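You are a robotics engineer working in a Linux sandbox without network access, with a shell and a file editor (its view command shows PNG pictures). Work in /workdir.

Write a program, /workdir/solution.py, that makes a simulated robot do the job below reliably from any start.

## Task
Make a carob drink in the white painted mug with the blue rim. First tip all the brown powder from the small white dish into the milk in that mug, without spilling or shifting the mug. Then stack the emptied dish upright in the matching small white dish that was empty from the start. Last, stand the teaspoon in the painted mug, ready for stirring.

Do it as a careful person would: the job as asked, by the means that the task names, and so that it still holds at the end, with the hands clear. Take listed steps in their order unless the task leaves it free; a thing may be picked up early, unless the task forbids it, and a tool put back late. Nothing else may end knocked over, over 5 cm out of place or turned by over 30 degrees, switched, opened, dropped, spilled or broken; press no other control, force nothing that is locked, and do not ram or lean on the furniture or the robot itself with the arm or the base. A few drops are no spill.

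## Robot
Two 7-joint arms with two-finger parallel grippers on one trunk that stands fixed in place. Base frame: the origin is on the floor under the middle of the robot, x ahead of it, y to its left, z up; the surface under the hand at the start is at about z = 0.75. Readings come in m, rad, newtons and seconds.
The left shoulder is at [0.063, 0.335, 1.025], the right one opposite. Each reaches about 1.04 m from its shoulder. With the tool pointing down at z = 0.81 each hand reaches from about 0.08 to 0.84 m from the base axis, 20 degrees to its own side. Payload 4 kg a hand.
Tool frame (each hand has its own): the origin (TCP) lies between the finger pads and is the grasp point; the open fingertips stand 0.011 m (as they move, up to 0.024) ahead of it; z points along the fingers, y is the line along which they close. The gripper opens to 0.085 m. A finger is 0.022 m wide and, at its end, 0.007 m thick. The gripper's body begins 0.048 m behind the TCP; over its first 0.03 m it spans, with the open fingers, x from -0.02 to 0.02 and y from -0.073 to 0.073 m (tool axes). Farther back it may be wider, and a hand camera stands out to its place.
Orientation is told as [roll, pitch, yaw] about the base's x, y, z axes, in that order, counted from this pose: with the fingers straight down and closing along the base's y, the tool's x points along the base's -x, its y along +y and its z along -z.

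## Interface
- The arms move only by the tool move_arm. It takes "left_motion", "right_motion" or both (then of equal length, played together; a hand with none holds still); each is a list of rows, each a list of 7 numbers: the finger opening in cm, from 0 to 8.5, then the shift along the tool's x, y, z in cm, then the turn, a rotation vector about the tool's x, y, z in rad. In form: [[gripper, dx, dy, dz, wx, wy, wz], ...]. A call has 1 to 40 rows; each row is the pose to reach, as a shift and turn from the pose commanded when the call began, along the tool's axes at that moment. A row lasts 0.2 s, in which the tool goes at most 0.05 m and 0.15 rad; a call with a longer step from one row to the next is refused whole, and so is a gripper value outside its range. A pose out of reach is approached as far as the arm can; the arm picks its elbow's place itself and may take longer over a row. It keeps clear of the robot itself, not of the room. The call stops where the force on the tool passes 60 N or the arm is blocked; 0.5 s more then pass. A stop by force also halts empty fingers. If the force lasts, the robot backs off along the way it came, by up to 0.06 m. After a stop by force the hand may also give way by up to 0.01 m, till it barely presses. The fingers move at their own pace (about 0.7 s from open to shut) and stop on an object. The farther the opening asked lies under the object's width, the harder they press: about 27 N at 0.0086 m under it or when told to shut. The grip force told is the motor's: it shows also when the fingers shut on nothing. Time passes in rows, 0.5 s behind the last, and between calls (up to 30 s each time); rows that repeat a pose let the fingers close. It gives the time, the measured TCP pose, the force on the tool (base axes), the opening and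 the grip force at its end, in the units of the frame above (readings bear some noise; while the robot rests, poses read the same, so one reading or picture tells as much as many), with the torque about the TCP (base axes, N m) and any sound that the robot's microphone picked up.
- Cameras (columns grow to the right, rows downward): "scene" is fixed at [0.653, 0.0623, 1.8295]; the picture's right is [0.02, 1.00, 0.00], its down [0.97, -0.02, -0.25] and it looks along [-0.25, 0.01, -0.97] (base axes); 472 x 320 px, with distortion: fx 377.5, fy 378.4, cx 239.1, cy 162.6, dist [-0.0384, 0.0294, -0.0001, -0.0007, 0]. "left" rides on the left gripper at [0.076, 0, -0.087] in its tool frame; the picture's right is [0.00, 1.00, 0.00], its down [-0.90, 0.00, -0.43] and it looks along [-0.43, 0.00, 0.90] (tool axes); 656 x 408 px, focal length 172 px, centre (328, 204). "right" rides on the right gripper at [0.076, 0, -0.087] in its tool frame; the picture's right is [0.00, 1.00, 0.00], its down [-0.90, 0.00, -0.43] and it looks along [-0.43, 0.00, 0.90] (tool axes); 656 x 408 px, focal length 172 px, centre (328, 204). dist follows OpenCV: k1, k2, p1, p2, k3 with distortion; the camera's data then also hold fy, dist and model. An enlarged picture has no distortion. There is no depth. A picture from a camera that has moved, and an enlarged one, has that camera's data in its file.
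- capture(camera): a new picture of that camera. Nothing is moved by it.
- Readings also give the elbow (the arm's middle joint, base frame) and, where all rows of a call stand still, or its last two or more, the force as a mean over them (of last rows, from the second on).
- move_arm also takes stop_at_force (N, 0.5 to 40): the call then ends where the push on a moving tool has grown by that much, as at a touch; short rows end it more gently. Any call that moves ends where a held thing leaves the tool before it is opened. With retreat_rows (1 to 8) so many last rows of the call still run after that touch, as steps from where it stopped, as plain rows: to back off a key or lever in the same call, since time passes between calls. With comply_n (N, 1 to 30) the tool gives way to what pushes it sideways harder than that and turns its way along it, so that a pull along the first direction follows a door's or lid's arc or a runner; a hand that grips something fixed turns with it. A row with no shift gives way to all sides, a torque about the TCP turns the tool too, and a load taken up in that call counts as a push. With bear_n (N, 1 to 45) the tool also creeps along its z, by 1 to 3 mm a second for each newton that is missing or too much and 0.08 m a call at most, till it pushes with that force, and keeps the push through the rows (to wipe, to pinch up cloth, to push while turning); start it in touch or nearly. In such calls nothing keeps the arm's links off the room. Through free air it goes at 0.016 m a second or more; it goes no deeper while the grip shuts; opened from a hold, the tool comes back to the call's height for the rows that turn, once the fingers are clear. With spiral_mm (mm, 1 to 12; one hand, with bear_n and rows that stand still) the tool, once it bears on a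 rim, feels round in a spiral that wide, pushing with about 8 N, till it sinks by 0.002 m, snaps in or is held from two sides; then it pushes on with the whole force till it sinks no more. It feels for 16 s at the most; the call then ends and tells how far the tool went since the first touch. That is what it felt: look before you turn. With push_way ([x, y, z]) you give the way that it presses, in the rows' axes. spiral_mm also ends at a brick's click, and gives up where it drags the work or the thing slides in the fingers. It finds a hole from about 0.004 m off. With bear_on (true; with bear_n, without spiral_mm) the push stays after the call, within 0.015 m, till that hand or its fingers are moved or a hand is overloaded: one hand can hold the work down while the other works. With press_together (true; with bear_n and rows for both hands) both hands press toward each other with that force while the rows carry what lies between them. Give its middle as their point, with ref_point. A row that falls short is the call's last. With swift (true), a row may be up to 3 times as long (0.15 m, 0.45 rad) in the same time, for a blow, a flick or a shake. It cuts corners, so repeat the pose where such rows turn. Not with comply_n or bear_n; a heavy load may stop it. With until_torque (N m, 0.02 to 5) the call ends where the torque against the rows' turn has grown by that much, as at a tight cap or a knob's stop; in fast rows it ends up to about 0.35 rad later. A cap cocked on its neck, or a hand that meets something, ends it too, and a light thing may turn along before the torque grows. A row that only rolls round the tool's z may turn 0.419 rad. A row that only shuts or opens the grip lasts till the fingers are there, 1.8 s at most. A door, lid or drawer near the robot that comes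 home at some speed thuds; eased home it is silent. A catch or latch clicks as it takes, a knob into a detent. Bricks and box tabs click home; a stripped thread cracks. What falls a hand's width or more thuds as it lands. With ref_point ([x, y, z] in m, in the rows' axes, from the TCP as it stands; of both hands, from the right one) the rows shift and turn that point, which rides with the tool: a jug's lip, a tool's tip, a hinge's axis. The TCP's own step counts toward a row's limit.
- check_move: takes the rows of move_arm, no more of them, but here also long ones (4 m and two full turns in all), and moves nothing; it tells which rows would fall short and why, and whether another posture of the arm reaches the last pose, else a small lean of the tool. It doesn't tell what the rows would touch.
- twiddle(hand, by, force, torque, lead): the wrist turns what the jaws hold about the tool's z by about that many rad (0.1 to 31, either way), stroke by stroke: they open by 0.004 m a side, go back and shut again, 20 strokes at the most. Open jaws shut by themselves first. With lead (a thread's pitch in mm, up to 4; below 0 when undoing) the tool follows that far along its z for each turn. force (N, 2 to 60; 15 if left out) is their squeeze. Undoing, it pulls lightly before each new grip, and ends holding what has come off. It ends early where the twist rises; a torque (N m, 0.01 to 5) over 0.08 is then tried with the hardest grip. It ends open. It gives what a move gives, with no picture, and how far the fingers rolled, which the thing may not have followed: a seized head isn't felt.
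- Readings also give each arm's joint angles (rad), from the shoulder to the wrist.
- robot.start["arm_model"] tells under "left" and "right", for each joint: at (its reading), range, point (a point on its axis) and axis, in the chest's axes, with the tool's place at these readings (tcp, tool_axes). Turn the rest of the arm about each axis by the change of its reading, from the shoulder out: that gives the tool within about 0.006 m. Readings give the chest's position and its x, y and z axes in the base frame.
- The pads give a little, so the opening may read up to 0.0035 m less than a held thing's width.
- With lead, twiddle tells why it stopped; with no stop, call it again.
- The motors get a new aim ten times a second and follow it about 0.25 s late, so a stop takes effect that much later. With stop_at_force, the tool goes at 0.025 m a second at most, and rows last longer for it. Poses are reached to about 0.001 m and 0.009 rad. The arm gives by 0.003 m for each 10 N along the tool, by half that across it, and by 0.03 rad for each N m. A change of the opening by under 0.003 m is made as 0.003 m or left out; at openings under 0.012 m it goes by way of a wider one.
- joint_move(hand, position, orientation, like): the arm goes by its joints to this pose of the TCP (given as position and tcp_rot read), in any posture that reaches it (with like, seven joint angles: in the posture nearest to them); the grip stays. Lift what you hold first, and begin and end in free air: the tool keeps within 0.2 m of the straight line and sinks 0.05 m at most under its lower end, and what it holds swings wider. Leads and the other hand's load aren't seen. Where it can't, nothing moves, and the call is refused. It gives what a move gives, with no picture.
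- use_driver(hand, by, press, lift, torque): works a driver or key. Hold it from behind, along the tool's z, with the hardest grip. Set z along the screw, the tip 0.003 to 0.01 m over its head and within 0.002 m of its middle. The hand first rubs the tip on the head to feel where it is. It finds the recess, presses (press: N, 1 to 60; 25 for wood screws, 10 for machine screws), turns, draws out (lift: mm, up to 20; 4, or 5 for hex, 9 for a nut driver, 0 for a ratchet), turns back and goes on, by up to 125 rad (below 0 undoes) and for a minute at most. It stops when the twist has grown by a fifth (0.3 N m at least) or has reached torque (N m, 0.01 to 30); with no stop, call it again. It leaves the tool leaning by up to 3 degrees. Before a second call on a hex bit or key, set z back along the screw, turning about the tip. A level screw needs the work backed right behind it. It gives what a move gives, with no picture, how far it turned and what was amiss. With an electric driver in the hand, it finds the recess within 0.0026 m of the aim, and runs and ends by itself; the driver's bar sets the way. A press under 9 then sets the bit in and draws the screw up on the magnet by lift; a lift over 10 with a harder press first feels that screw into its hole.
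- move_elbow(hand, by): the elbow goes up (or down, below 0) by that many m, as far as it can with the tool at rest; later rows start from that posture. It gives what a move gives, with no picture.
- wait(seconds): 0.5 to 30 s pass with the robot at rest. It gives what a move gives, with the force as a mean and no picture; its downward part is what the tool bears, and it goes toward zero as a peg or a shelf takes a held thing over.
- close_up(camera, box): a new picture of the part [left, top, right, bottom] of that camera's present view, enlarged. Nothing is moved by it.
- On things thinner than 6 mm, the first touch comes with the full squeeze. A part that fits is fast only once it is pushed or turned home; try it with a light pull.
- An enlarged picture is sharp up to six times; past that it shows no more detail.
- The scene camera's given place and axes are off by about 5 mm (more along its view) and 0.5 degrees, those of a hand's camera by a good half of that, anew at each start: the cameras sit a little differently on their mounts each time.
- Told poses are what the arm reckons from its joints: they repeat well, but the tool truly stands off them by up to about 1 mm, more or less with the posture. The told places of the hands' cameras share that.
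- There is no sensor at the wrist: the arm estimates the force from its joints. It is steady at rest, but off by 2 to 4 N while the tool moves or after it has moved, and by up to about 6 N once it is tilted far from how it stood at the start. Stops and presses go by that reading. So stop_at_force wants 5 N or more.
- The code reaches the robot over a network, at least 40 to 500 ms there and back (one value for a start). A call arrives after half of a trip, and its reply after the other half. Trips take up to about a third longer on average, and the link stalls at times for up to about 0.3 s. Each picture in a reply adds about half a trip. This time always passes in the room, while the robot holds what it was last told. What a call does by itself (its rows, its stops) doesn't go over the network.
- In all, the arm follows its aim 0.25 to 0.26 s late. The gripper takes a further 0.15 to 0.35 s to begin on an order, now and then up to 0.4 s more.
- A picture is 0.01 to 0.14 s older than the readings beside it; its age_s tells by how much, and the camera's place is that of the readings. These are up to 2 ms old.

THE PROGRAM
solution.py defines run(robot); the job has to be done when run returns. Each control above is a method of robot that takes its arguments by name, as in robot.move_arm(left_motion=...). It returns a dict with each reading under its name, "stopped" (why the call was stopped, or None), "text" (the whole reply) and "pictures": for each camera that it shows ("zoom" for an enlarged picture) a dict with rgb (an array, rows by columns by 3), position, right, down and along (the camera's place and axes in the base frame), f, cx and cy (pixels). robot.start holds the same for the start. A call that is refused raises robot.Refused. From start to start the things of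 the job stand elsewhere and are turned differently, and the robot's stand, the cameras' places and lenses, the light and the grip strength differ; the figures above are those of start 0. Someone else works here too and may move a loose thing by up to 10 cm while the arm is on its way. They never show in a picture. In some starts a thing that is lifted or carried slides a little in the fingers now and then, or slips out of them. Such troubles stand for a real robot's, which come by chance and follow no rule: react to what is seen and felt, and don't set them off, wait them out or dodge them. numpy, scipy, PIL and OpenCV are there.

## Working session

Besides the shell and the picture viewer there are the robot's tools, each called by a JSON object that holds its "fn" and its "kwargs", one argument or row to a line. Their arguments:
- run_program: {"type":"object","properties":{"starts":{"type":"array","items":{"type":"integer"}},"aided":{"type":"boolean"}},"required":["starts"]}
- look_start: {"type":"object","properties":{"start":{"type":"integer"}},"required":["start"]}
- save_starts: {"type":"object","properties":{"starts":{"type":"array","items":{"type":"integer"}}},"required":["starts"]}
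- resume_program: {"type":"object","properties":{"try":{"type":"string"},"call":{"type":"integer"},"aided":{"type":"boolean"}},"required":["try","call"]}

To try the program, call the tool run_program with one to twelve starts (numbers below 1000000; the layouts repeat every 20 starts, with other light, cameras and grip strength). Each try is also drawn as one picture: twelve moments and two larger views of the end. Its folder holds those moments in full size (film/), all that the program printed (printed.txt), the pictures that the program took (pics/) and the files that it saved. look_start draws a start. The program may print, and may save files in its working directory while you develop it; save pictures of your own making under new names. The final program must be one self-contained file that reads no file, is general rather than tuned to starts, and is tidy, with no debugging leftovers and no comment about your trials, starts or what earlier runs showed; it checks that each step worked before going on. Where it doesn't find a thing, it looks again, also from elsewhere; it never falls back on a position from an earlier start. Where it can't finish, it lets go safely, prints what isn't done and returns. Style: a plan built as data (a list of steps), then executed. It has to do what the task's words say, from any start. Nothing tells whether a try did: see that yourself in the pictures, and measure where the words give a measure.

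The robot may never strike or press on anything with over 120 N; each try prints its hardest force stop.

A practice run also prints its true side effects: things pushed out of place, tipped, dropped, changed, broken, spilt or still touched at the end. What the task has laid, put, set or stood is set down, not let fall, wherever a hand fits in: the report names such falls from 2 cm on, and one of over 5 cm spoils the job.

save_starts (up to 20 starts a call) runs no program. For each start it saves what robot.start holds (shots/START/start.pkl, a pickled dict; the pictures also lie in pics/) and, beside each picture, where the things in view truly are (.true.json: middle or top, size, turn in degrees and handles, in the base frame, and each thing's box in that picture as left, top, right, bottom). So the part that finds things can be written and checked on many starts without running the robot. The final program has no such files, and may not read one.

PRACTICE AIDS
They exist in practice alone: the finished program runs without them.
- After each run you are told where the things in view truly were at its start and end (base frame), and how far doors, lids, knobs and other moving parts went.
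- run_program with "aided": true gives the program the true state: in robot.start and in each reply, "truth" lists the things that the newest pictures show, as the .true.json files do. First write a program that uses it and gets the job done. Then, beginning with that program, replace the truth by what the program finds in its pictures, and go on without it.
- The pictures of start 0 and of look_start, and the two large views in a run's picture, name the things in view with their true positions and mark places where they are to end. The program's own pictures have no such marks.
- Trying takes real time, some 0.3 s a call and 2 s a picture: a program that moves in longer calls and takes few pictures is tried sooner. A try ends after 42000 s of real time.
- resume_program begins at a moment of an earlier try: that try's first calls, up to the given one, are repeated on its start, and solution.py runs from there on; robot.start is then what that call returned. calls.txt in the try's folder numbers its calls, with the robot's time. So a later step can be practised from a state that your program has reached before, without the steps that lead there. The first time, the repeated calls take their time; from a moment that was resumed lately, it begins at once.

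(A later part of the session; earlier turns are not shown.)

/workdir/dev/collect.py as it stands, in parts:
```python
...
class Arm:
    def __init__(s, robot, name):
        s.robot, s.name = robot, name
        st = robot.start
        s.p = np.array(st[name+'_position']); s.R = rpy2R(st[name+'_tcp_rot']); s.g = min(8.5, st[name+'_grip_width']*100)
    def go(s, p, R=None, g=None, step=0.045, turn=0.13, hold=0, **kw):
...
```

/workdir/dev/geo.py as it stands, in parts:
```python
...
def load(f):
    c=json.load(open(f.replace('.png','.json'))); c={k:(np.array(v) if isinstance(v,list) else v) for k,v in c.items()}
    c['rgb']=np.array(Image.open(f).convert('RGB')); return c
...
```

{"fn": "run_program", "kwargs": {
  "starts": [10,11,12,13,14,15,16,17,18,19],
  "aided": true
}}

```text
start 10: the program ran to its end; ended at 13 s after 19 calls; force stops 0; side effects: none; picture: runs/012_start10/film.png
truly, at the start (base frame, m): small dish middle [0.58, -0.037, 0.763], turned 40.0 degrees; painted mug middle [0.748, -0.102, 0.801], turned 169.0 degrees; small dish middle [0.742, 0.165, 0.763], turned 26.0 degrees; teaspoon middle [0.795, -0.218, 0.757], turned 161.0 degrees
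truly, at the end (base frame, m): small dish middle [0.58, -0.037, 0.763], turned 40.0 degrees; painted mug middle [0.748, -0.102, 0.801], turned 169.0 degrees; small dish middle [0.742, 0.165, 0.763], turned 26.0 degrees; teaspoon middle [0.795, -0.218, 0.757], turned 161.0 degrees

start 11: the program ran to its end; ended at 17 s after 19 calls; force stops 0; side effects: none; picture: runs/012_start11/film.png
truly, at the start (base frame, m): small dish middle [0.428, 0.089, 0.763], turned 152.0 degrees; painted mug middle [0.542, -0.057, 0.801], turned 164.0 degrees; small dish middle [0.784, 0.07, 0.763], turned -33.0 degrees; teaspoon middle [0.354, -0.12, 0.757], turned 36.0 degrees; lid middle [0.704, 0.225, 0.849], turned -75.0 degrees
truly, at the end (base frame, m): small dish middle [0.428, 0.089, 0.763], turned 152.0 degrees; painted mug middle [0.542, -0.057, 0.801], turned 164.0 degrees; small dish middle [0.784, 0.07, 0.763], turned -33.0 degrees; teaspoon middle [0.354, -0.12, 0.757], turned 36.0 degrees; kitchen scale tare button middle [0.541, 0.39, 0.769], slid to -0.0 (shut 0.0, open 0.002); coaster middle [0.564, -0.435, 0.753], turned -78.0 degrees; kitchen scale middle [0.624, 0.45, 0.759], turned -87.0 degrees
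truly, parts that move: kitchen scale tare button slides from 0 (shut) to 2 (open) mm: -0 at the start, -0 to -0 on the way, -0 at the end

start 12: the program ran to its end; ended at 14 s after 19 calls; force stops 0; side effects: none; picture: runs/012_start12/film.png
truly, at the start (base frame, m): small dish middle [0.663, -0.001, 0.763], turned 107.0 degrees; painted mug middle [0.515, -0.174, 0.801], turned -158.0 degrees; small dish middle [0.597, 0.308, 0.763], turned 93.0 degrees; teaspoon middle [0.693, -0.299, 0.757], turned -180.0 degrees
truly, at the end (base frame, m): small dish middle [0.663, -0.001, 0.763], turned 107.0 degrees; painted mug middle [0.515, -0.174, 0.801], turned -158.0 degrees; small dish middle [0.597, 0.308, 0.763], turned 93.0 degrees; teaspoon middle [0.693, -0.299, 0.757], turned -180.0 degrees; kitchen scale tare button middle [0.567, 0.44, 0.769], slid to -0.0 (shut 0.0, open 0.002); coaster middle [0.59, -0.385, 0.753], turned -78.0 degrees; kitchen scale middle [0.65, 0.5, 0.759], turned -87.0 degrees
truly, parts that move: kitchen scale tare button slides from 0 (shut) to 2 (open) mm: -0 at the start, -0 to -0 on the way, -0 at the end

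start 13: the program ran to its end; ended at 14 s after 19 calls; force stops 0; side effects: none; picture: runs/012_start13/film.png
truly, at the start (base frame, m): small dish middle [0.687, 0.103, 0.763], turned 51.0 degrees; painted mug middle [0.528, 0.117, 0.801], turned 66.0 degrees; small dish middle [0.816, 0.172, 0.763], turned -93.0 degrees; teaspoon middle [0.614, -0.25, 0.757], turned 106.0 degrees
truly, at the end (base frame, m): small dish middle [0.687, 0.103, 0.763], turned 51.0 degrees; painted mug middle [0.528, 0.117, 0.801], turned 66.0 degrees; small dish middle [0.816, 0.172, 0.763], turned -93.0 degrees; teaspoon middle [0.614, -0.25, 0.757], turned 106.0 degrees

start 14: the program ran to its end; ended at 22 s after 19 calls; force stops 0; side effects: none; picture: runs/012_start14/film.png
truly, at the start (base frame, m): small dish middle [0.583, 0.188, 0.763], turned 178.0 degrees; painted mug middle [0.548, -0.023, 0.801], turned 106.0 degrees; small dish middle [0.709, 0.325, 0.763], turned 22.0 degrees; teaspoon middle [0.566, -0.384, 0.757], turned 153.0 degrees
truly, at the end (base frame, m): small dish middle [0.583, 0.188, 0.763], turned 178.0 degrees; painted mug middle [0.548, -0.023, 0.801], turned 106.0 degrees; small dish middle [0.709, 0.325, 0.763], turned 22.0 degrees; teaspoon middle [0.566, -0.384, 0.757], turned 153.0 degrees

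start 15: the program ran to its end; ended at 12 s after 19 calls; force stops 0; side effects: none; picture: runs/012_start15/film.png
truly, at the start (base frame, m): small dish middle [0.676, 0.425, 0.763], turned 0.0 degrees; painted mug middle [0.486, -0.01, 0.801], turned 174.0 degrees; small dish middle [0.935, 0.261, 0.763], turned 57.0 degrees; teaspoon middle [0.685, -0.111, 0.757], turned 37.0 degrees
truly, at the end (base frame, m): small dish middle [0.676, 0.425, 0.763], turned 0.0 degrees; painted mug middle [0.486, -0.01, 0.801], turned 174.0 degrees; small dish middle [0.935, 0.261, 0.763], turned 57.0 degrees; teaspoon middle [0.685, -0.111, 0.757], turned 37.0 degrees

start 16: the program ran to its end; ended at 13 s after 19 calls; force stops 0; side effects: none; picture: runs/012_start16/film.png
truly, at the start (base frame, m): small dish middle [0.611, 0.133, 0.763], turned 94.0 degrees; painted mug middle [0.542, -0.008, 0.801], turned -132.0 degrees; small dish middle [0.53, 0.342, 0.763], turned -82.0 degrees; teaspoon middle [0.586, -0.146, 0.757], turned 147.0 degrees; coaster middle [0.59, -0.385, 0.753], turned -78.0 degrees
truly, at the end (base frame, m): small dish middle [0.611, 0.133, 0.763], turned 94.0 degrees; painted mug middle [0.542, -0.008, 0.801], turned -132.0 degrees; small dish middle [0.53, 0.342, 0.763], turned -82.0 degrees; teaspoon middle [0.586, -0.146, 0.757], turned 147.0 degrees; kitchen scale tare button middle [0.567, 0.44, 0.769], slid to -0.0 (shut 0.0, open 0.002); coaster middle [0.59, -0.385, 0.753], turned -78.0 degrees; kitchen scale middle [0.65, 0.5, 0.759], turned -87.0 degrees
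truly, parts that move: kitchen scale tare button slides from 0 (shut) to 2 (open) mm: -0 at the start, -0 to -0 on the way, -0 at the end

start 17: the program ran to its end; ended at 11 s after 19 calls; force stops 0; side effects: none; picture: runs/012_start17/film.png
truly, at the start (base frame, m): small dish middle [0.683, 0.243, 0.763], turned 73.0 degrees; painted mug middle [0.564, 0.144, 0.801], turned -98.0 degrees; small dish middle [0.697, 0.119, 0.763], turned -108.0 degrees; teaspoon middle [0.718, -0.276, 0.757], turned -145.0 degrees
truly, at the end (base frame, m): small dish middle [0.683, 0.243, 0.763], turned 73.0 degrees; painted mug middle [0.564, 0.144, 0.801], turned -98.0 degrees; small dish middle [0.697, 0.119, 0.763], turned -108.0 degrees; teaspoon middle [0.718, -0.276, 0.757], turned -145.0 degrees; kitchen scale tare button middle [0.644, 0.39, 0.769], slid to -0.0 (shut 0.0, open 0.002)
truly, parts that move: kitchen scale tare button slides from 0 (shut) to 2 (open) mm: -0 at the start, -0 to -0 on the way, -0 at the end

start 18: the program ran to its end; ended at 19 s after 19 calls; force stops 0; side effects: none; picture: runs/012_start18/film.png
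truly, at the start (base frame, m): small dish middle [0.597, 0.036, 0.763], turned -167.0 degrees; painted mug middle [0.676, 0.181, 0.801], turned 105.0 degrees; small dish middle [0.811, 0.202, 0.763], turned 56.0 degrees; teaspoon middle [0.601, -0.159, 0.757], turned -164.0 degrees; coaster middle [0.557, -0.335, 0.753], turned -78.0 degrees; lid middle [0.697, 0.325, 0.849], turned -75.0 degrees
truly, at the end (base frame, m): small dish middle [0.597, 0.036, 0.763], turned -167.0 degrees; painted mug middle [0.676, 0.181, 0.801], turned 105.0 degrees; small dish middle [0.811, 0.202, 0.763], turned 56.0 degrees; teaspoon middle [0.601, -0.159, 0.757], turned -164.0 degrees; kitchen scale tare button middle [0.534, 0.49, 0.769], slid to -0.0 (shut 0.0, open 0.002); coaster middle [0.557, -0.335, 0.753], turned -78.0 degrees; lid middle [0.697, 0.325, 0.849], turned -75.0 degrees; kitchen scale middle [0.617, 0.55, 0.759], turned -87.0 degrees
truly, parts that move: kitchen scale tare button slides from 0 (shut) to 2 (open) mm: -0 at the start, -0 to -0 on the way, -0 at the end

start 19: the program ran to its end; ended at 22 s after 19 calls; force stops 0; side effects: none; picture: runs/012_start19/film.png
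truly, at the start (base frame, m): small dish middle [0.528, 0.349, 0.763], turned 172.0 degrees; painted mug middle [0.66, -0.003, 0.801], turned 125.0 degrees; small dish middle [0.677, 0.141, 0.763], turned -151.0 degrees; teaspoon middle [0.452, -0.39, 0.757], turned -122.0 degrees; coaster middle [0.562, -0.385, 0.753], turned -78.0 degrees
truly, at the end (base frame, m): small dish middle [0.528, 0.349, 0.763], turned 172.0 degrees; painted mug middle [0.66, -0.003, 0.801], turned 125.0 degrees; small dish middle [0.677, 0.141, 0.763], turned -151.0 degrees; teaspoon middle [0.452, -0.39, 0.757], turned -122.0 degrees; kitchen scale tare button middle [0.539, 0.44, 0.769], slid to -0.0 (shut 0.0, open 0.002); coaster middle [0.562, -0.385, 0.753], turned -78.0 degrees; kitchen scale middle [0.622, 0.5, 0.759], turned -87.0 degrees; lid middle [0.702, 0.275, 0.849], turned -75.0 degrees
truly, parts that move: kitchen scale tare button slides from 0 (shut) to 2 (open) mm: -0 at the start, -0 to -0 on the way, -0 at the end
```

```bash
cd /workdir; mkdir -p dev/parts
cat > dev/parts/1_head.py <<'EOF'
"""Make a carob drink: tip the powder into the mug, stack the dishes, stand the spoon in the mug.

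The job is the list PLAN at the end of this file. Things are found by fitting their outlines to
the pictures; hand poses are chosen by playing the arm's motion through against a height map.
Lengths are in metres, angles in radians, and poses are 4 x 4 matrices.
"""
import itertools
import math
from dataclasses import dataclass, field, replace
from math import pi, radians

import cv2
import numpy as np
from scipy import ndimage
from scipy.spatial.transform import Rotation

TABLE_Z = 0.75
WORK_AREA = (np.array([0.22, -0.66]), np.array([1.10, 0.66]))

DISH_RADIUS, DISH_FOOT_RADIUS, DISH_HEIGHT = 0.0425, 0.038, 0.026
DISH_FLARE = radians(10)
NESTED_HEIGHT = 0.021  # foot of the upper dish over the foot of the lower one
MUG_RADIUS, MUG_INNER_RADIUS, MUG_HEIGHT, MUG_FLOOR = 0.0405, 0.036, 0.103, 0.006
# The spoon as it lies, from the handle's end to the tip: place along it, half width, height.
SPOON_PROFILE = np.array([
    (-70, 0, 2), (-69, 2.8, 2), (-66, 4.3, 1.5), (-55, 4.2, 1.2), (-45, 4.1, 1.8), (-35, 3.8, 3.5),
    (-20, 3.2, 7), (0, 2.3, 11), (13, 1.8, 13), (20, 2, 13), (24, 3.5, 11.5), (27, 7.8, 10),
    (31, 10.8, 9.5), (38, 13.4, 9.5), (46, 14.3, 9.5), (54, 13.2, 9.5), (62, 10.2, 9.5),
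    (68, 5.4, 9.5), (70, 0, 9.5)]) / 1000

FINGER_TIP, FINGER_HALF_WIDTH = 0.024, 0.011
CAMERA_PLACE = np.array([0.076, 0.0, -0.087])
CAMERA_AXES = np.array([[0, 1, 0], [-0.9022, 0, -0.4313], [-0.4313, 0, 0.9022]])
X, Y, Z = np.eye(3)


# ---------------------------------------------------------------------------- geometry

def pose(rotation=np.eye(3), place=(0, 0, 0)):
    """One pose, or a stack of them."""
    rotation, place = np.asarray(rotation), np.asarray(place)
    result = np.zeros(np.broadcast_shapes(rotation.shape[:-2], place.shape[:-1]) + (4, 4))
    result[..., :3, :3], result[..., :3, 3], result[..., 3, 3] = rotation, place, 1
    return result


def turn(axis, angle):
    return pose(Rotation.from_rotvec(np.multiply.outer(angle, axis)).as_matrix())


def shift(by):
    return pose(place=by)


def apply(poses, points):
    """The points (n x 3) as each of the poses places them."""
    return points @ np.swapaxes(poses[..., :3, :3], -1, -2) + poses[..., None, :3, 3]


def pinned(orientation, point, place):
    """The pose of this orientation that brings its own `point` to `place`."""
    return shift(place) @ orientation @ shift(-np.asarray(point))


def difference(start, end):
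    """Shift and rotation vector from one pose to another, in base axes."""
    rotation = end[..., :3, :3] @ np.swapaxes(start[..., :3, :3], -1, -2)
    return end[..., :3, 3] - start[..., :3, 3], Rotation.from_matrix(rotation).as_rotvec()


def apart(start, end):
    """Distance and angle between poses."""
    return tuple(np.linalg.norm(part, axis=-1) for part in difference(start, end))


def between(start, end, share):
    by, about = difference(start, end)
    return pose(Rotation.from_rotvec(about * share).as_matrix() @ start[..., :3, :3],
                start[..., :3, 3] + by * share)


def unit(vectors):
    return vectors / np.maximum(np.linalg.norm(vectors, axis=-1, keepdims=True), 1e-12)


def circle(radius, height, count=48):
    angle = np.arange(count) * 2 * pi / count
    return np.column_stack([radius * np.cos(angle), radius * np.sin(angle), np.full(count, height)])


def grid(low, high, cell, z):
    """Points of a level grid, indexed by x and then by y."""
    x, y = (np.arange(a, b + cell / 2, cell) for a, b in zip(low, high))
    return np.stack(np.broadcast_arrays(x[:, None], y[None, :], z), axis=-1)


def heading(of):
    return math.atan2(of[1, 0], of[0, 0])


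EOF
cat > dev/parts/2_vision.py <<'EOF'
# ---------------------------------------------------------------------------- seeing

class View:
    """A picture and the camera that took it."""

    def __init__(self, picture):
        self.eye = np.array(picture["position"], float)
        self.axes = np.array([picture["right"], picture["down"], picture["along"]], float)
        self.focal = np.array([picture["f"], picture.get("fy", picture["f"])])
        self.centre = np.array([picture["cx"], picture["cy"]]) - 0.5
        self.distortion = picture.get("dist")
        self.log = np.log(np.asarray(picture["rgb"], np.float32) + 16)
        self.size = np.array(self.log.shape[1::-1])
        self.clear = np.ones(self.log.shape[:2], np.float32)  # 0 where the robot is in the way

    def moved(self, by):
        """Move the camera by a transform of the base frame."""
        self.eye, self.axes = by[:3, :3] @ self.eye + by[:3, 3], self.axes @ by[:3, :3].T
        return self

    def project(self, points):
        local = (points - self.eye) @ self.axes.T
        flat = local[..., :2] / np.maximum(local[..., 2:], 1e-3)
        if self.distortion is not None:
            square = np.minimum((flat ** 2).sum(-1, keepdims=True), 1.5)
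            flat = flat * (1 + self.distortion[0] * square + self.distortion[1] * square ** 2)
        return flat * self.focal + self.centre

    def scale(self, point):
        """Pixels per metre at a point."""
        return self.focal[0] / max((point - self.eye) @ self.axes[2], 0.03)

    def sample(self, image, points, border=cv2.BORDER_CONSTANT):
        """The values that an image of this view has where it shows the points."""
        pixels = np.clip(self.project(points), -9, 9999).astype(np.float32)
        values = cv2.remap(image, pixels.reshape(-1, *pixels.shape[-2:]), None, cv2.INTER_LINEAR,
                           borderMode=border)
        return values.reshape(points.shape[:-1] + image.shape[2:])

    def hide_polygon(self, corners):
        cv2.fillPoly(self.clear, [self.project(corners).round().astype(np.int32)], 0)

    def hide_spheres(self, centres, radii):
        for centre, radius in zip(centres, radii):
            if (centre - self.eye) @ self.axes[2] > radius:
                ray = unit(centre - self.eye)
                side = unit(np.cross(ray, self.axes[0]))
                self.hide_polygon(centre + circle(radius, 0, 16) @ [side, np.cross(ray, side), ray])

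    def tint(self, near):
        """Redness (below 0: blueness) and greenness of each pixel against the table near a place."""
        red, green, blue = cv2.split(cv2.GaussianBlur(self.log, (0, 0), 0.8))
        tint = np.dstack([red - blue, green - (red + blue) / 2])
        around = near + np.vstack([circle(radius, 0) for radius in (0.05, 0.06, 0.075)])
        around = around[self.sample(self.clear, around) > 0.99]
        return tint - np.median(self.sample(tint, around) if len(around) else tint.reshape(-1, 2), axis=0)


def edge_field(log_image, blur, faint):
    """Direction of the edge at each pixel as a doubled angle; its length runs to 1 for a clear edge."""
    mixed = cv2.GaussianBlur(cv2.transform(log_image, np.float32([[.3, .5, .2], [.4, 0, -.4]])), (0, 0), blur)
    across, down = (cv2.Scharr(mixed, cv2.CV_32F, *order, scale=blur / 32) for order in ((1, 0), (0, 1)))
    aa, dd, ad = (across ** 2).sum(-1), (down ** 2).sum(-1), (across * down).sum(-1)
    return np.dstack([aa - dd, 2 * ad]) / (aa + dd + faint ** 2)[..., None]


@dataclass
class Outline:
    """The edge of a thing, as one side of a thin tube that runs through the points."""
    points: np.ndarray
    tangents: np.ndarray
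    tube: np.ndarray
    headings: tuple = (0.0,)

    def match(self, view, edges, poses):
        """For each pose, how well each point of the outline lies on an edge."""
        points = apply(poses, self.points)
        tangents = self.tangents @ np.swapaxes(poses[..., :3, :3], -1, -2)
        points = points + unit(np.cross(points - view.eye, tangents)) * self.tube[:, None]
        u, v = np.moveaxis(unit(view.project(points + 1e-4 * tangents) - view.project(points)), -1, 0)
        found = view.sample(edges, points)
        return found[..., 0] * (v * v - u * u) - found[..., 1] * 2 * u * v


def rim_outline(radius, height, wall):
    """The outer edge of a round rim and, with fewer points, its inner edge."""
    points = np.vstack([circle(radius - wall / 2, height - wall / 2, count) for count in (72, 24)])
    return Outline(points, unit(np.cross(Z, points)), np.repeat([wall / 2, -wall / 2], [72, 24]))


def spoon_outline():
    corners = np.vstack([SPOON_PROFILE * [1, -1, 1], SPOON_PROFILE[-2::-1]])
    length = np.r_[0, np.cumsum(np.linalg.norm(np.diff(corners, axis=0), axis=1))]
    along = np.linspace(0, length[-1], 80, endpoint=False)
    points = np.column_stack([np.interp(along, length, values) for values in corners.T])
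    tangents = unit(np.roll(points, -1, axis=0) - np.roll(points, 1, axis=0))
    return Outline(points, tangents, np.zeros(len(points)), tuple(np.radians(np.arange(0, 360, 4))))


def pads_outline():
    """The edges of the open finger pads that the hand's camera sees against the table."""
    lines = [((10.2, 43.5, 9.7), (10.2, 49, 9.7)), ((11, 50, 6), (11, 50, -3)),
             ((6, 42.5, 11), (-6, 42.5, 11)), ((-11, 42.5, 5), (-11, 42.5, -20))]
    ends = np.array([np.multiply(line, (1, side, 1)) for line in lines for side in (1, -1)]) / 1000
    points = np.vstack([np.linspace(first, last, 8) for first, last in ends])
    return Outline(points, np.repeat(unit(ends[:, 1] - ends[:, 0]), 8, axis=0), np.zeros(len(points)))


DISH_RIM = rim_outline(DISH_RADIUS, DISH_HEIGHT, 0.004)
MUG_RIM = rim_outline(MUG_RADIUS, MUG_HEIGHT, 0.003)
SPOON_EDGE = spoon_outline()
PAD_EDGES = pads_outline()


@dataclass
class Fit:
    pose: np.ndarray
    score: float  # mean match of the part in view
    seen: float  # share of the outline in view


def fit(view, outline, guess, play, faint=0.008, pull=0.01):
    """Fit an outline to a view. `play` is how far the guess may be off along and about its own axes."""
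    random = np.random.default_rng(0)
    play = np.asarray(play, float)
    scale = view.scale(apply(guess, outline.points).mean(0))

    def poses(tries):
        return guess @ pose(Rotation.from_rotvec(tries[:, 3:] * play[3:]).as_matrix(), tries[:, :3] * play[:3])

    tries = np.vstack([np.zeros(6), random.normal(size=(1500, 6))])
    for blur in (0.0012, 0.0006, 0.0003):
        edges = edge_field(view.log, max(blur * scale, 0.9), faint) * view.clear[..., None]
        for _ in range(7):
            merit = outline.match(view, edges, poses(tries)).mean(1) - pull * (tries ** 2 * (play > 0)).sum(1)
            best = tries[np.argsort(-merit)[:30]]
            first, second, third = best[random.integers(len(best), size=(3, 300))]
            tries = np.vstack([best, first + 0.6 * (second - third) + 0.02 * random.normal(size=first.shape)])
    result = poses(best[:1])
    seen = view.sample(view.clear, apply(result, outline.points)).mean()
    return Fit(result[0], outline.match(view, edges, result).mean() / max(seen, 0.05), seen)


def candidates(views, outline, low, high, count):
    """The likeliest poses of a thing that stands on the table between two corners, best first."""
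    cell, level, margin = 0.002, 0.004, 38
    places = grid(low, high, cell, TABLE_Z)
    rows, columns = places.shape[:2]
    points, tangents = outline.points[::2], outline.tangents[::2]
    points = points + np.cross(tangents, Z) * outline.tube[::2, None]
    levels = np.round(points[:, 2] / level)
    layers = []
    for view in views:
        layers.append({})
        for index in set(levels):
            plane = grid(low - margin * cell, high + (margin + 1) * cell, cell,
                         TABLE_Z + points[levels == index, 2].mean())
            smooth = cv2.GaussianBlur(view.log, (0, 0), max(0.3, 0.3 * cell * view.scale(plane.mean((0, 1)))))
            edges = edge_field(view.sample(smooth, plane, cv2.BORDER_REPLICATE), 0.7, 0.012)
            layers[-1][index] = cv2.split(edges * view.sample(view.clear, plane)[..., None])
    best, best_heading = np.zeros((2, rows, columns), np.float32)
    for angle in outline.headings:
        offsets = np.round(apply(turn(Z, angle), points)[:, :2] / cell).astype(int) + margin
        doubled = 2 * (np.arctan2(tangents[:, 1], tangents[:, 0]) + angle)
        total = np.zeros_like(best)
        for layer in layers:
            score = np.zeros_like(best)
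            for (row, column), index, direction in zip(offsets, levels, doubled):
                for part, weight in zip(layer[index], (math.cos(direction), -math.sin(direction))):
                    cv2.scaleAdd(part[row:row + rows, column:column + columns], weight, score, score)
            # The cameras disagree by some millimetres, so each one's peaks are widened.
            score = np.maximum(score / len(points), 0) ** 2
            total += score + 4 * cv2.dilate(score, np.ones((7, 7), np.uint8))
        best_heading[total > best] = angle
        best = np.maximum(best, total)
    found = []
    while len(found) < count and best.max() > 0.1:
        row, column = np.unravel_index(best.argmax(), best.shape)
        found.append(shift(places[row, column]) @ turn(Z, float(best_heading[row, column])))
        cv2.circle(best, (int(column), int(row)), 20, 0, -1)
    return found


EOF
cat > dev/t_common.py <<'EOF'
import glob,pickle,sys,time
for f in sorted(glob.glob('/workdir/dev/parts/*.py')): exec(compile(open(f).read(),f,'exec'))
from PIL import Image
np.set_printoptions(precision=4,suppress=True,linewidth=200)
def surveys(sel=None):
    fs=sorted(glob.glob('/workdir/runs/01[12]_start*/survey.pkl'),key=lambda f:int(f.split('start')[1].split('/')[0]))
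    for f in fs:
        s=int(f.split('start')[1].split('/')[0])
        if sel is None or s in sel: yield s,pickle.load(open(f,'rb'))
def truths(T):
    d=[t for t in T if t['name']=='small dish']; o={}
    P=lambda t: shift([*t['centre'][:2],0.75])@turn(Z,radians(t['yaw']))
    o['powder'],o['spare']=P(d[0]),P(d[1])
    o['mug']=P([t for t in T if t['name']=='painted mug'][0])@shift([-0.0185,0,0]); o['spoon']=P([t for t in T if t['name']=='teaspoon'][0])
    return o
def tool_of(v):
    R=v.axes.T@CAMERA_AXES; R=Rotation.from_matrix(R).as_matrix()
    return pose(R,v.eye-R@CAMERA_PLACE)
EOF
cat > dev/t_cal.py <<'EOF'
exec(open('/workdir/dev/t_common.py').read())
out=[];ims=[]
for s,d in surveys():
    for h in ['left','right']:
        row=[]
        for k in ['_fingers0','_fingers']:
            v=View(d[h+k]); T=tool_of(v)
            if s==0 and k=='_fingers':
                st=d['state']; Tt=pose(Rotation.from_euler('xyz',st[h+'_tcp_rot']).as_matrix()@np.diag([-1,1,-1.]),st[h+'_position']); print('cam in tool',Tt[:3,:3].T@(v.eye-Tt[:3,3]),v.axes@Tt[:3,:3])
            t=time.time(); A=pose(CAMERA_AXES.T)
            O=Outline(apply(np.linalg.inv(A),PAD_EDGES.points),PAD_EDGES.tangents@A[:3,:3],PAD_EDGES.tube)
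            f=fit(v,O,T@A,[.0025,.0025,.0025,0,0,.006],faint=0.15,pull=0.001); E=np.linalg.inv(T@A)@f.pose
            row+=[*(E[:3,3]*1000),np.degrees(heading(E)),f.score]
            if s<2 and h=='left':
                im=cv2.resize(d[h+k]['rgb'],None,fx=2,fy=2)
                for u in v.project(apply(f.pose,O.points)): cv2.circle(im,tuple((u*2+.5).round().astype(int)),1,(255,0,0),-1)
                ims.append(np.hstack([im[200:700,:330],im[200:700,-330:]]))
        out.append(row)
out=np.array(out); print(time.time()-t); print(out[:10].round(2)); print('mean',out.mean(0)); print('std',out.std(0)); print('diff max',abs(out[:,:5]-out[:,5:]).max(0),'min score',out.min(0)[[4,9]])
Image.fromarray(np.hstack(ims[:2])).save('/tmp/m.png')
EOF
python3 dev/t_cal.py
```

```text
cam in tool [ 0.0757 -0.0002 -0.0864] [[-0.0006  1.     -0.0002]
 [-0.9032 -0.0007 -0.4293]
 [-0.4293 -0.0001  0.9032]]
cam in tool [ 0.0763 -0.0004 -0.0861] [[ 0.0029  1.     -0.0018]
 [-0.9022  0.0018 -0.4312]
 [-0.4312  0.0028  0.9022]]
0.22930169105529785
[[-0.06  2.18  3.38  0.02  0.58 -0.19  1.99  2.75  0.08  0.4 ]
 [ 0.15  0.67  5.97  0.01  0.46  0.16  0.78  6.34 -0.31  0.51]
 [-0.59  0.29 -0.58 -0.17  0.51 -0.68  0.74  0.49 -0.09  0.49]
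 [ 1.99  2.65  1.34 -0.03  0.57  2.18  2.64  1.43 -0.19  0.58]
 [ 1.45  5.52 -0.42  0.12  0.54  1.39  5.65 -0.48  0.31  0.47]
 [-2.29  2.98  2.43 -0.11  0.54 -2.06  3.09  2.73 -0.2   0.46]
 [-1.67 -0.68  4.    0.26  0.63 -1.7  -0.67  4.09  0.26  0.49]
 [ 1.13 -0.06 -3.13  0.1   0.6   1.37 -0.06 -3.17 -0.16  0.47]
 [-3.54  1.46  0.36  0.02  0.65 -3.52  1.56  0.42  0.15  0.51]
 [-1.73 -1.42 -1.35  0.72  0.59 -1.52 -1.38 -1.24  0.32  0.48]]
mean [ 0.027   1.1228  0.5493  0.0156  0.5808  0.056   1.1855  0.725  -0.0203  0.5028]
std [2.0511 1.883  3.1142 0.2037 0.0454 2.0379 1.887  3.1158 0.2444 0.0563]
diff max [0.2783 0.447  1.0733 0.4014 0.2607] min score [0.4599 0.3513]
```

View /tmp/m.png

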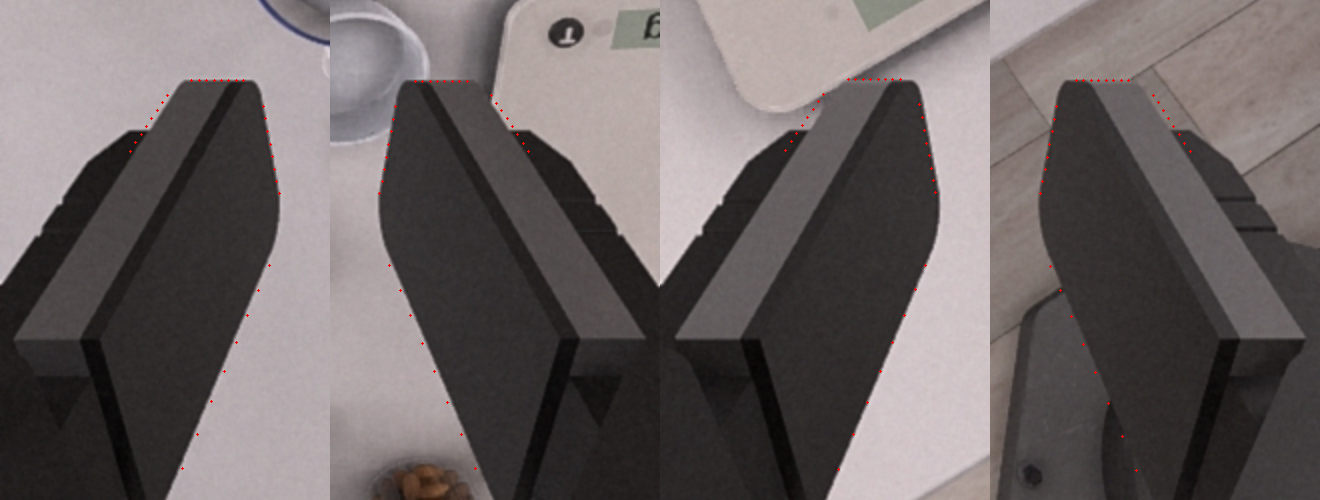

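```bash
cd /workdir; cat > dev/t_cal2.py <<'EOF'
exec(open('/workdir/dev/t_common.py').read())
from scipy.optimize import least_squares
C=[]
for s in range(20):
    st=pickle.load(open(f'shots/{s}/start.pkl','rb'))
    for h in ['left','right']:
        v=View(st['pictures'][h]); Tt=pose(Rotation.from_euler('xyz',st[h+'_tcp_rot']).as_matrix()@np.diag([-1,1,-1.]),st[h+'_position'])
        C.append([*(Tt[:3,:3].T@(v.eye-Tt[:3,3])),*(v.axes@Tt[:3,:3])[2]])
print(np.mean(C,0)*1000,np.std(C,0)*1000)
A=pose(CAMERA_AXES.T)
def model(g):
    hw,yi,yo,tip,c,ln=g
    lines=[((hw-.2*c,yi+1,tip-.35*c),(hw-.2*c,yo-1,tip-.35*c)),((hw,yo,tip-5),(hw,yo,tip-34)),((5,yi,tip),(-5,yi,tip)),((-hw,yi,tip-6),(-hw,yi,tip-31)),((hw,yi+2.5,tip-ln),(hw,yo-1,tip-ln))]
    ends=np.array([np.multiply(l,(1,s,1)) for l in lines for s in (1,-1)])/1000
    return np.vstack([np.linspace(a,b,8) for a,b in ends]),np.repeat(unit(ends[:,1]-ends[:,0]),8,0)
data=[]
for s,d in surveys():
    for h in ['left','right']:
        v=View(d[h+'_fingers0']); T=tool_of(v)
        O=Outline(apply(np.linalg.inv(A),PAD_EDGES.points),PAD_EDGES.tangents@A[:3,:3],PAD_EDGES.tube)
        f=fit(v,O,T@A,[.0025,.0025,.0025,0,0,.006],faint=0.15,pull=0.001); E=np.linalg.inv(T@A)@f.pose
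        data.append([v,T,np.r_[E[:3,3]*1000,0,0,0],cv2.GaussianBlur(d[h+'_fingers0']['rgb'].mean(2).astype(np.float32),(0,0),0.8)])
g=np.array([11,42.5,49.5,11,4,37.5])
def PP(T,x): return T@A@pose(Rotation.from_rotvec(x[3:]/1000).as_matrix(),x[:3]/1000)@np.linalg.inv(A)
for win in [6,3,2]:
    obs=[]
    for v,T,x,im in data:
        P,t=model(g); M=PP(T,x); u=v.project(apply(M,P)); tt=unit(v.project(apply(M,P+1e-4*t))-u); n=tt[:,::-1]*[1,-1]
        o=np.arange(-win,win+.01,.1); S=lambda k: ndimage.map_coordinates(im,np.moveaxis((u[:,None]+(o[None,:,None]+k)*n[:,None])[...,::-1],-1,0),order=3)
        G=abs(S(.5)-S(-.5)); k=G.argmax(1); obs.append((u+o[k,None]*n,n,(G.max(1)>4)&(k>0)&(k<len(o)-1)&(u[:,0]>4)&(u[:,0]<650)))
    def res(z):
        P,_=model(z[:6]); xs=z[6:].reshape(-1,6)
        return np.concatenate([((v.project(apply(PP(T,x),P))-u)*n).sum(1)*w for (v,T,_,_),x,(u,n,w) in zip(data,xs,obs)]+[(xs/[2,2,3,5,5,5]).ravel()*.3])
    r=least_squares(res,np.r_[g,np.concatenate([d[2] for d in data])],loss='soft_l1',f_scale=.4,max_nfev=25); g=r.x[:6]; xs=r.x[6:].reshape(-1,6)
    for d,x in zip(data,xs): d[2]=x
    print(g,np.sqrt((r.fun**2).mean()),xs.mean(0),xs.std(0))
EOF
python3 dev/t_cal2.py
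```

```text
[  76.307     0.0031  -86.0523 -429.9863    0.21    902.8429] [0.2784 0.2493 0.3133 0.9884 1.3016 0.469 ]
[10.8176 42.1357 48.666  10.333   5.2451 36.9858] 0.5071979522264459 [ 0.0495 -0.1346 -0.3017 -2.9301 -0.0059 -0.1989] [1.9957 1.8433 3.0946 3.349  3.445  3.2436]
[10.8482 42.1661 48.6675 10.387   5.3421 37.0489] 0.18609162732187853 [ 0.0504 -0.1073 -0.271  -3.1454 -0.1014 -0.1655] [1.997  1.8439 3.0906 3.1439 3.6003 3.2353]
[10.8405 42.1617 48.6715 10.3759  5.3131 37.0331] 0.17673633896579524 [ 0.0506 -0.1091 -0.2725 -3.1774 -0.0928 -0.1783] [1.9984 1.8436 3.0904 3.1527 3.5578 3.2421]
```

```bash
cd /workdir; ls; ls dev dev/parts
```

```text
dev
pics
runs
shots
solution.py
start0
dev:
base.py
collect.py
geo.py
kin_test.py
mont.py
parts
t_cal.py
t_cal2.py
t_common.py

dev/parts:
1_head.py
2_vision.py
```

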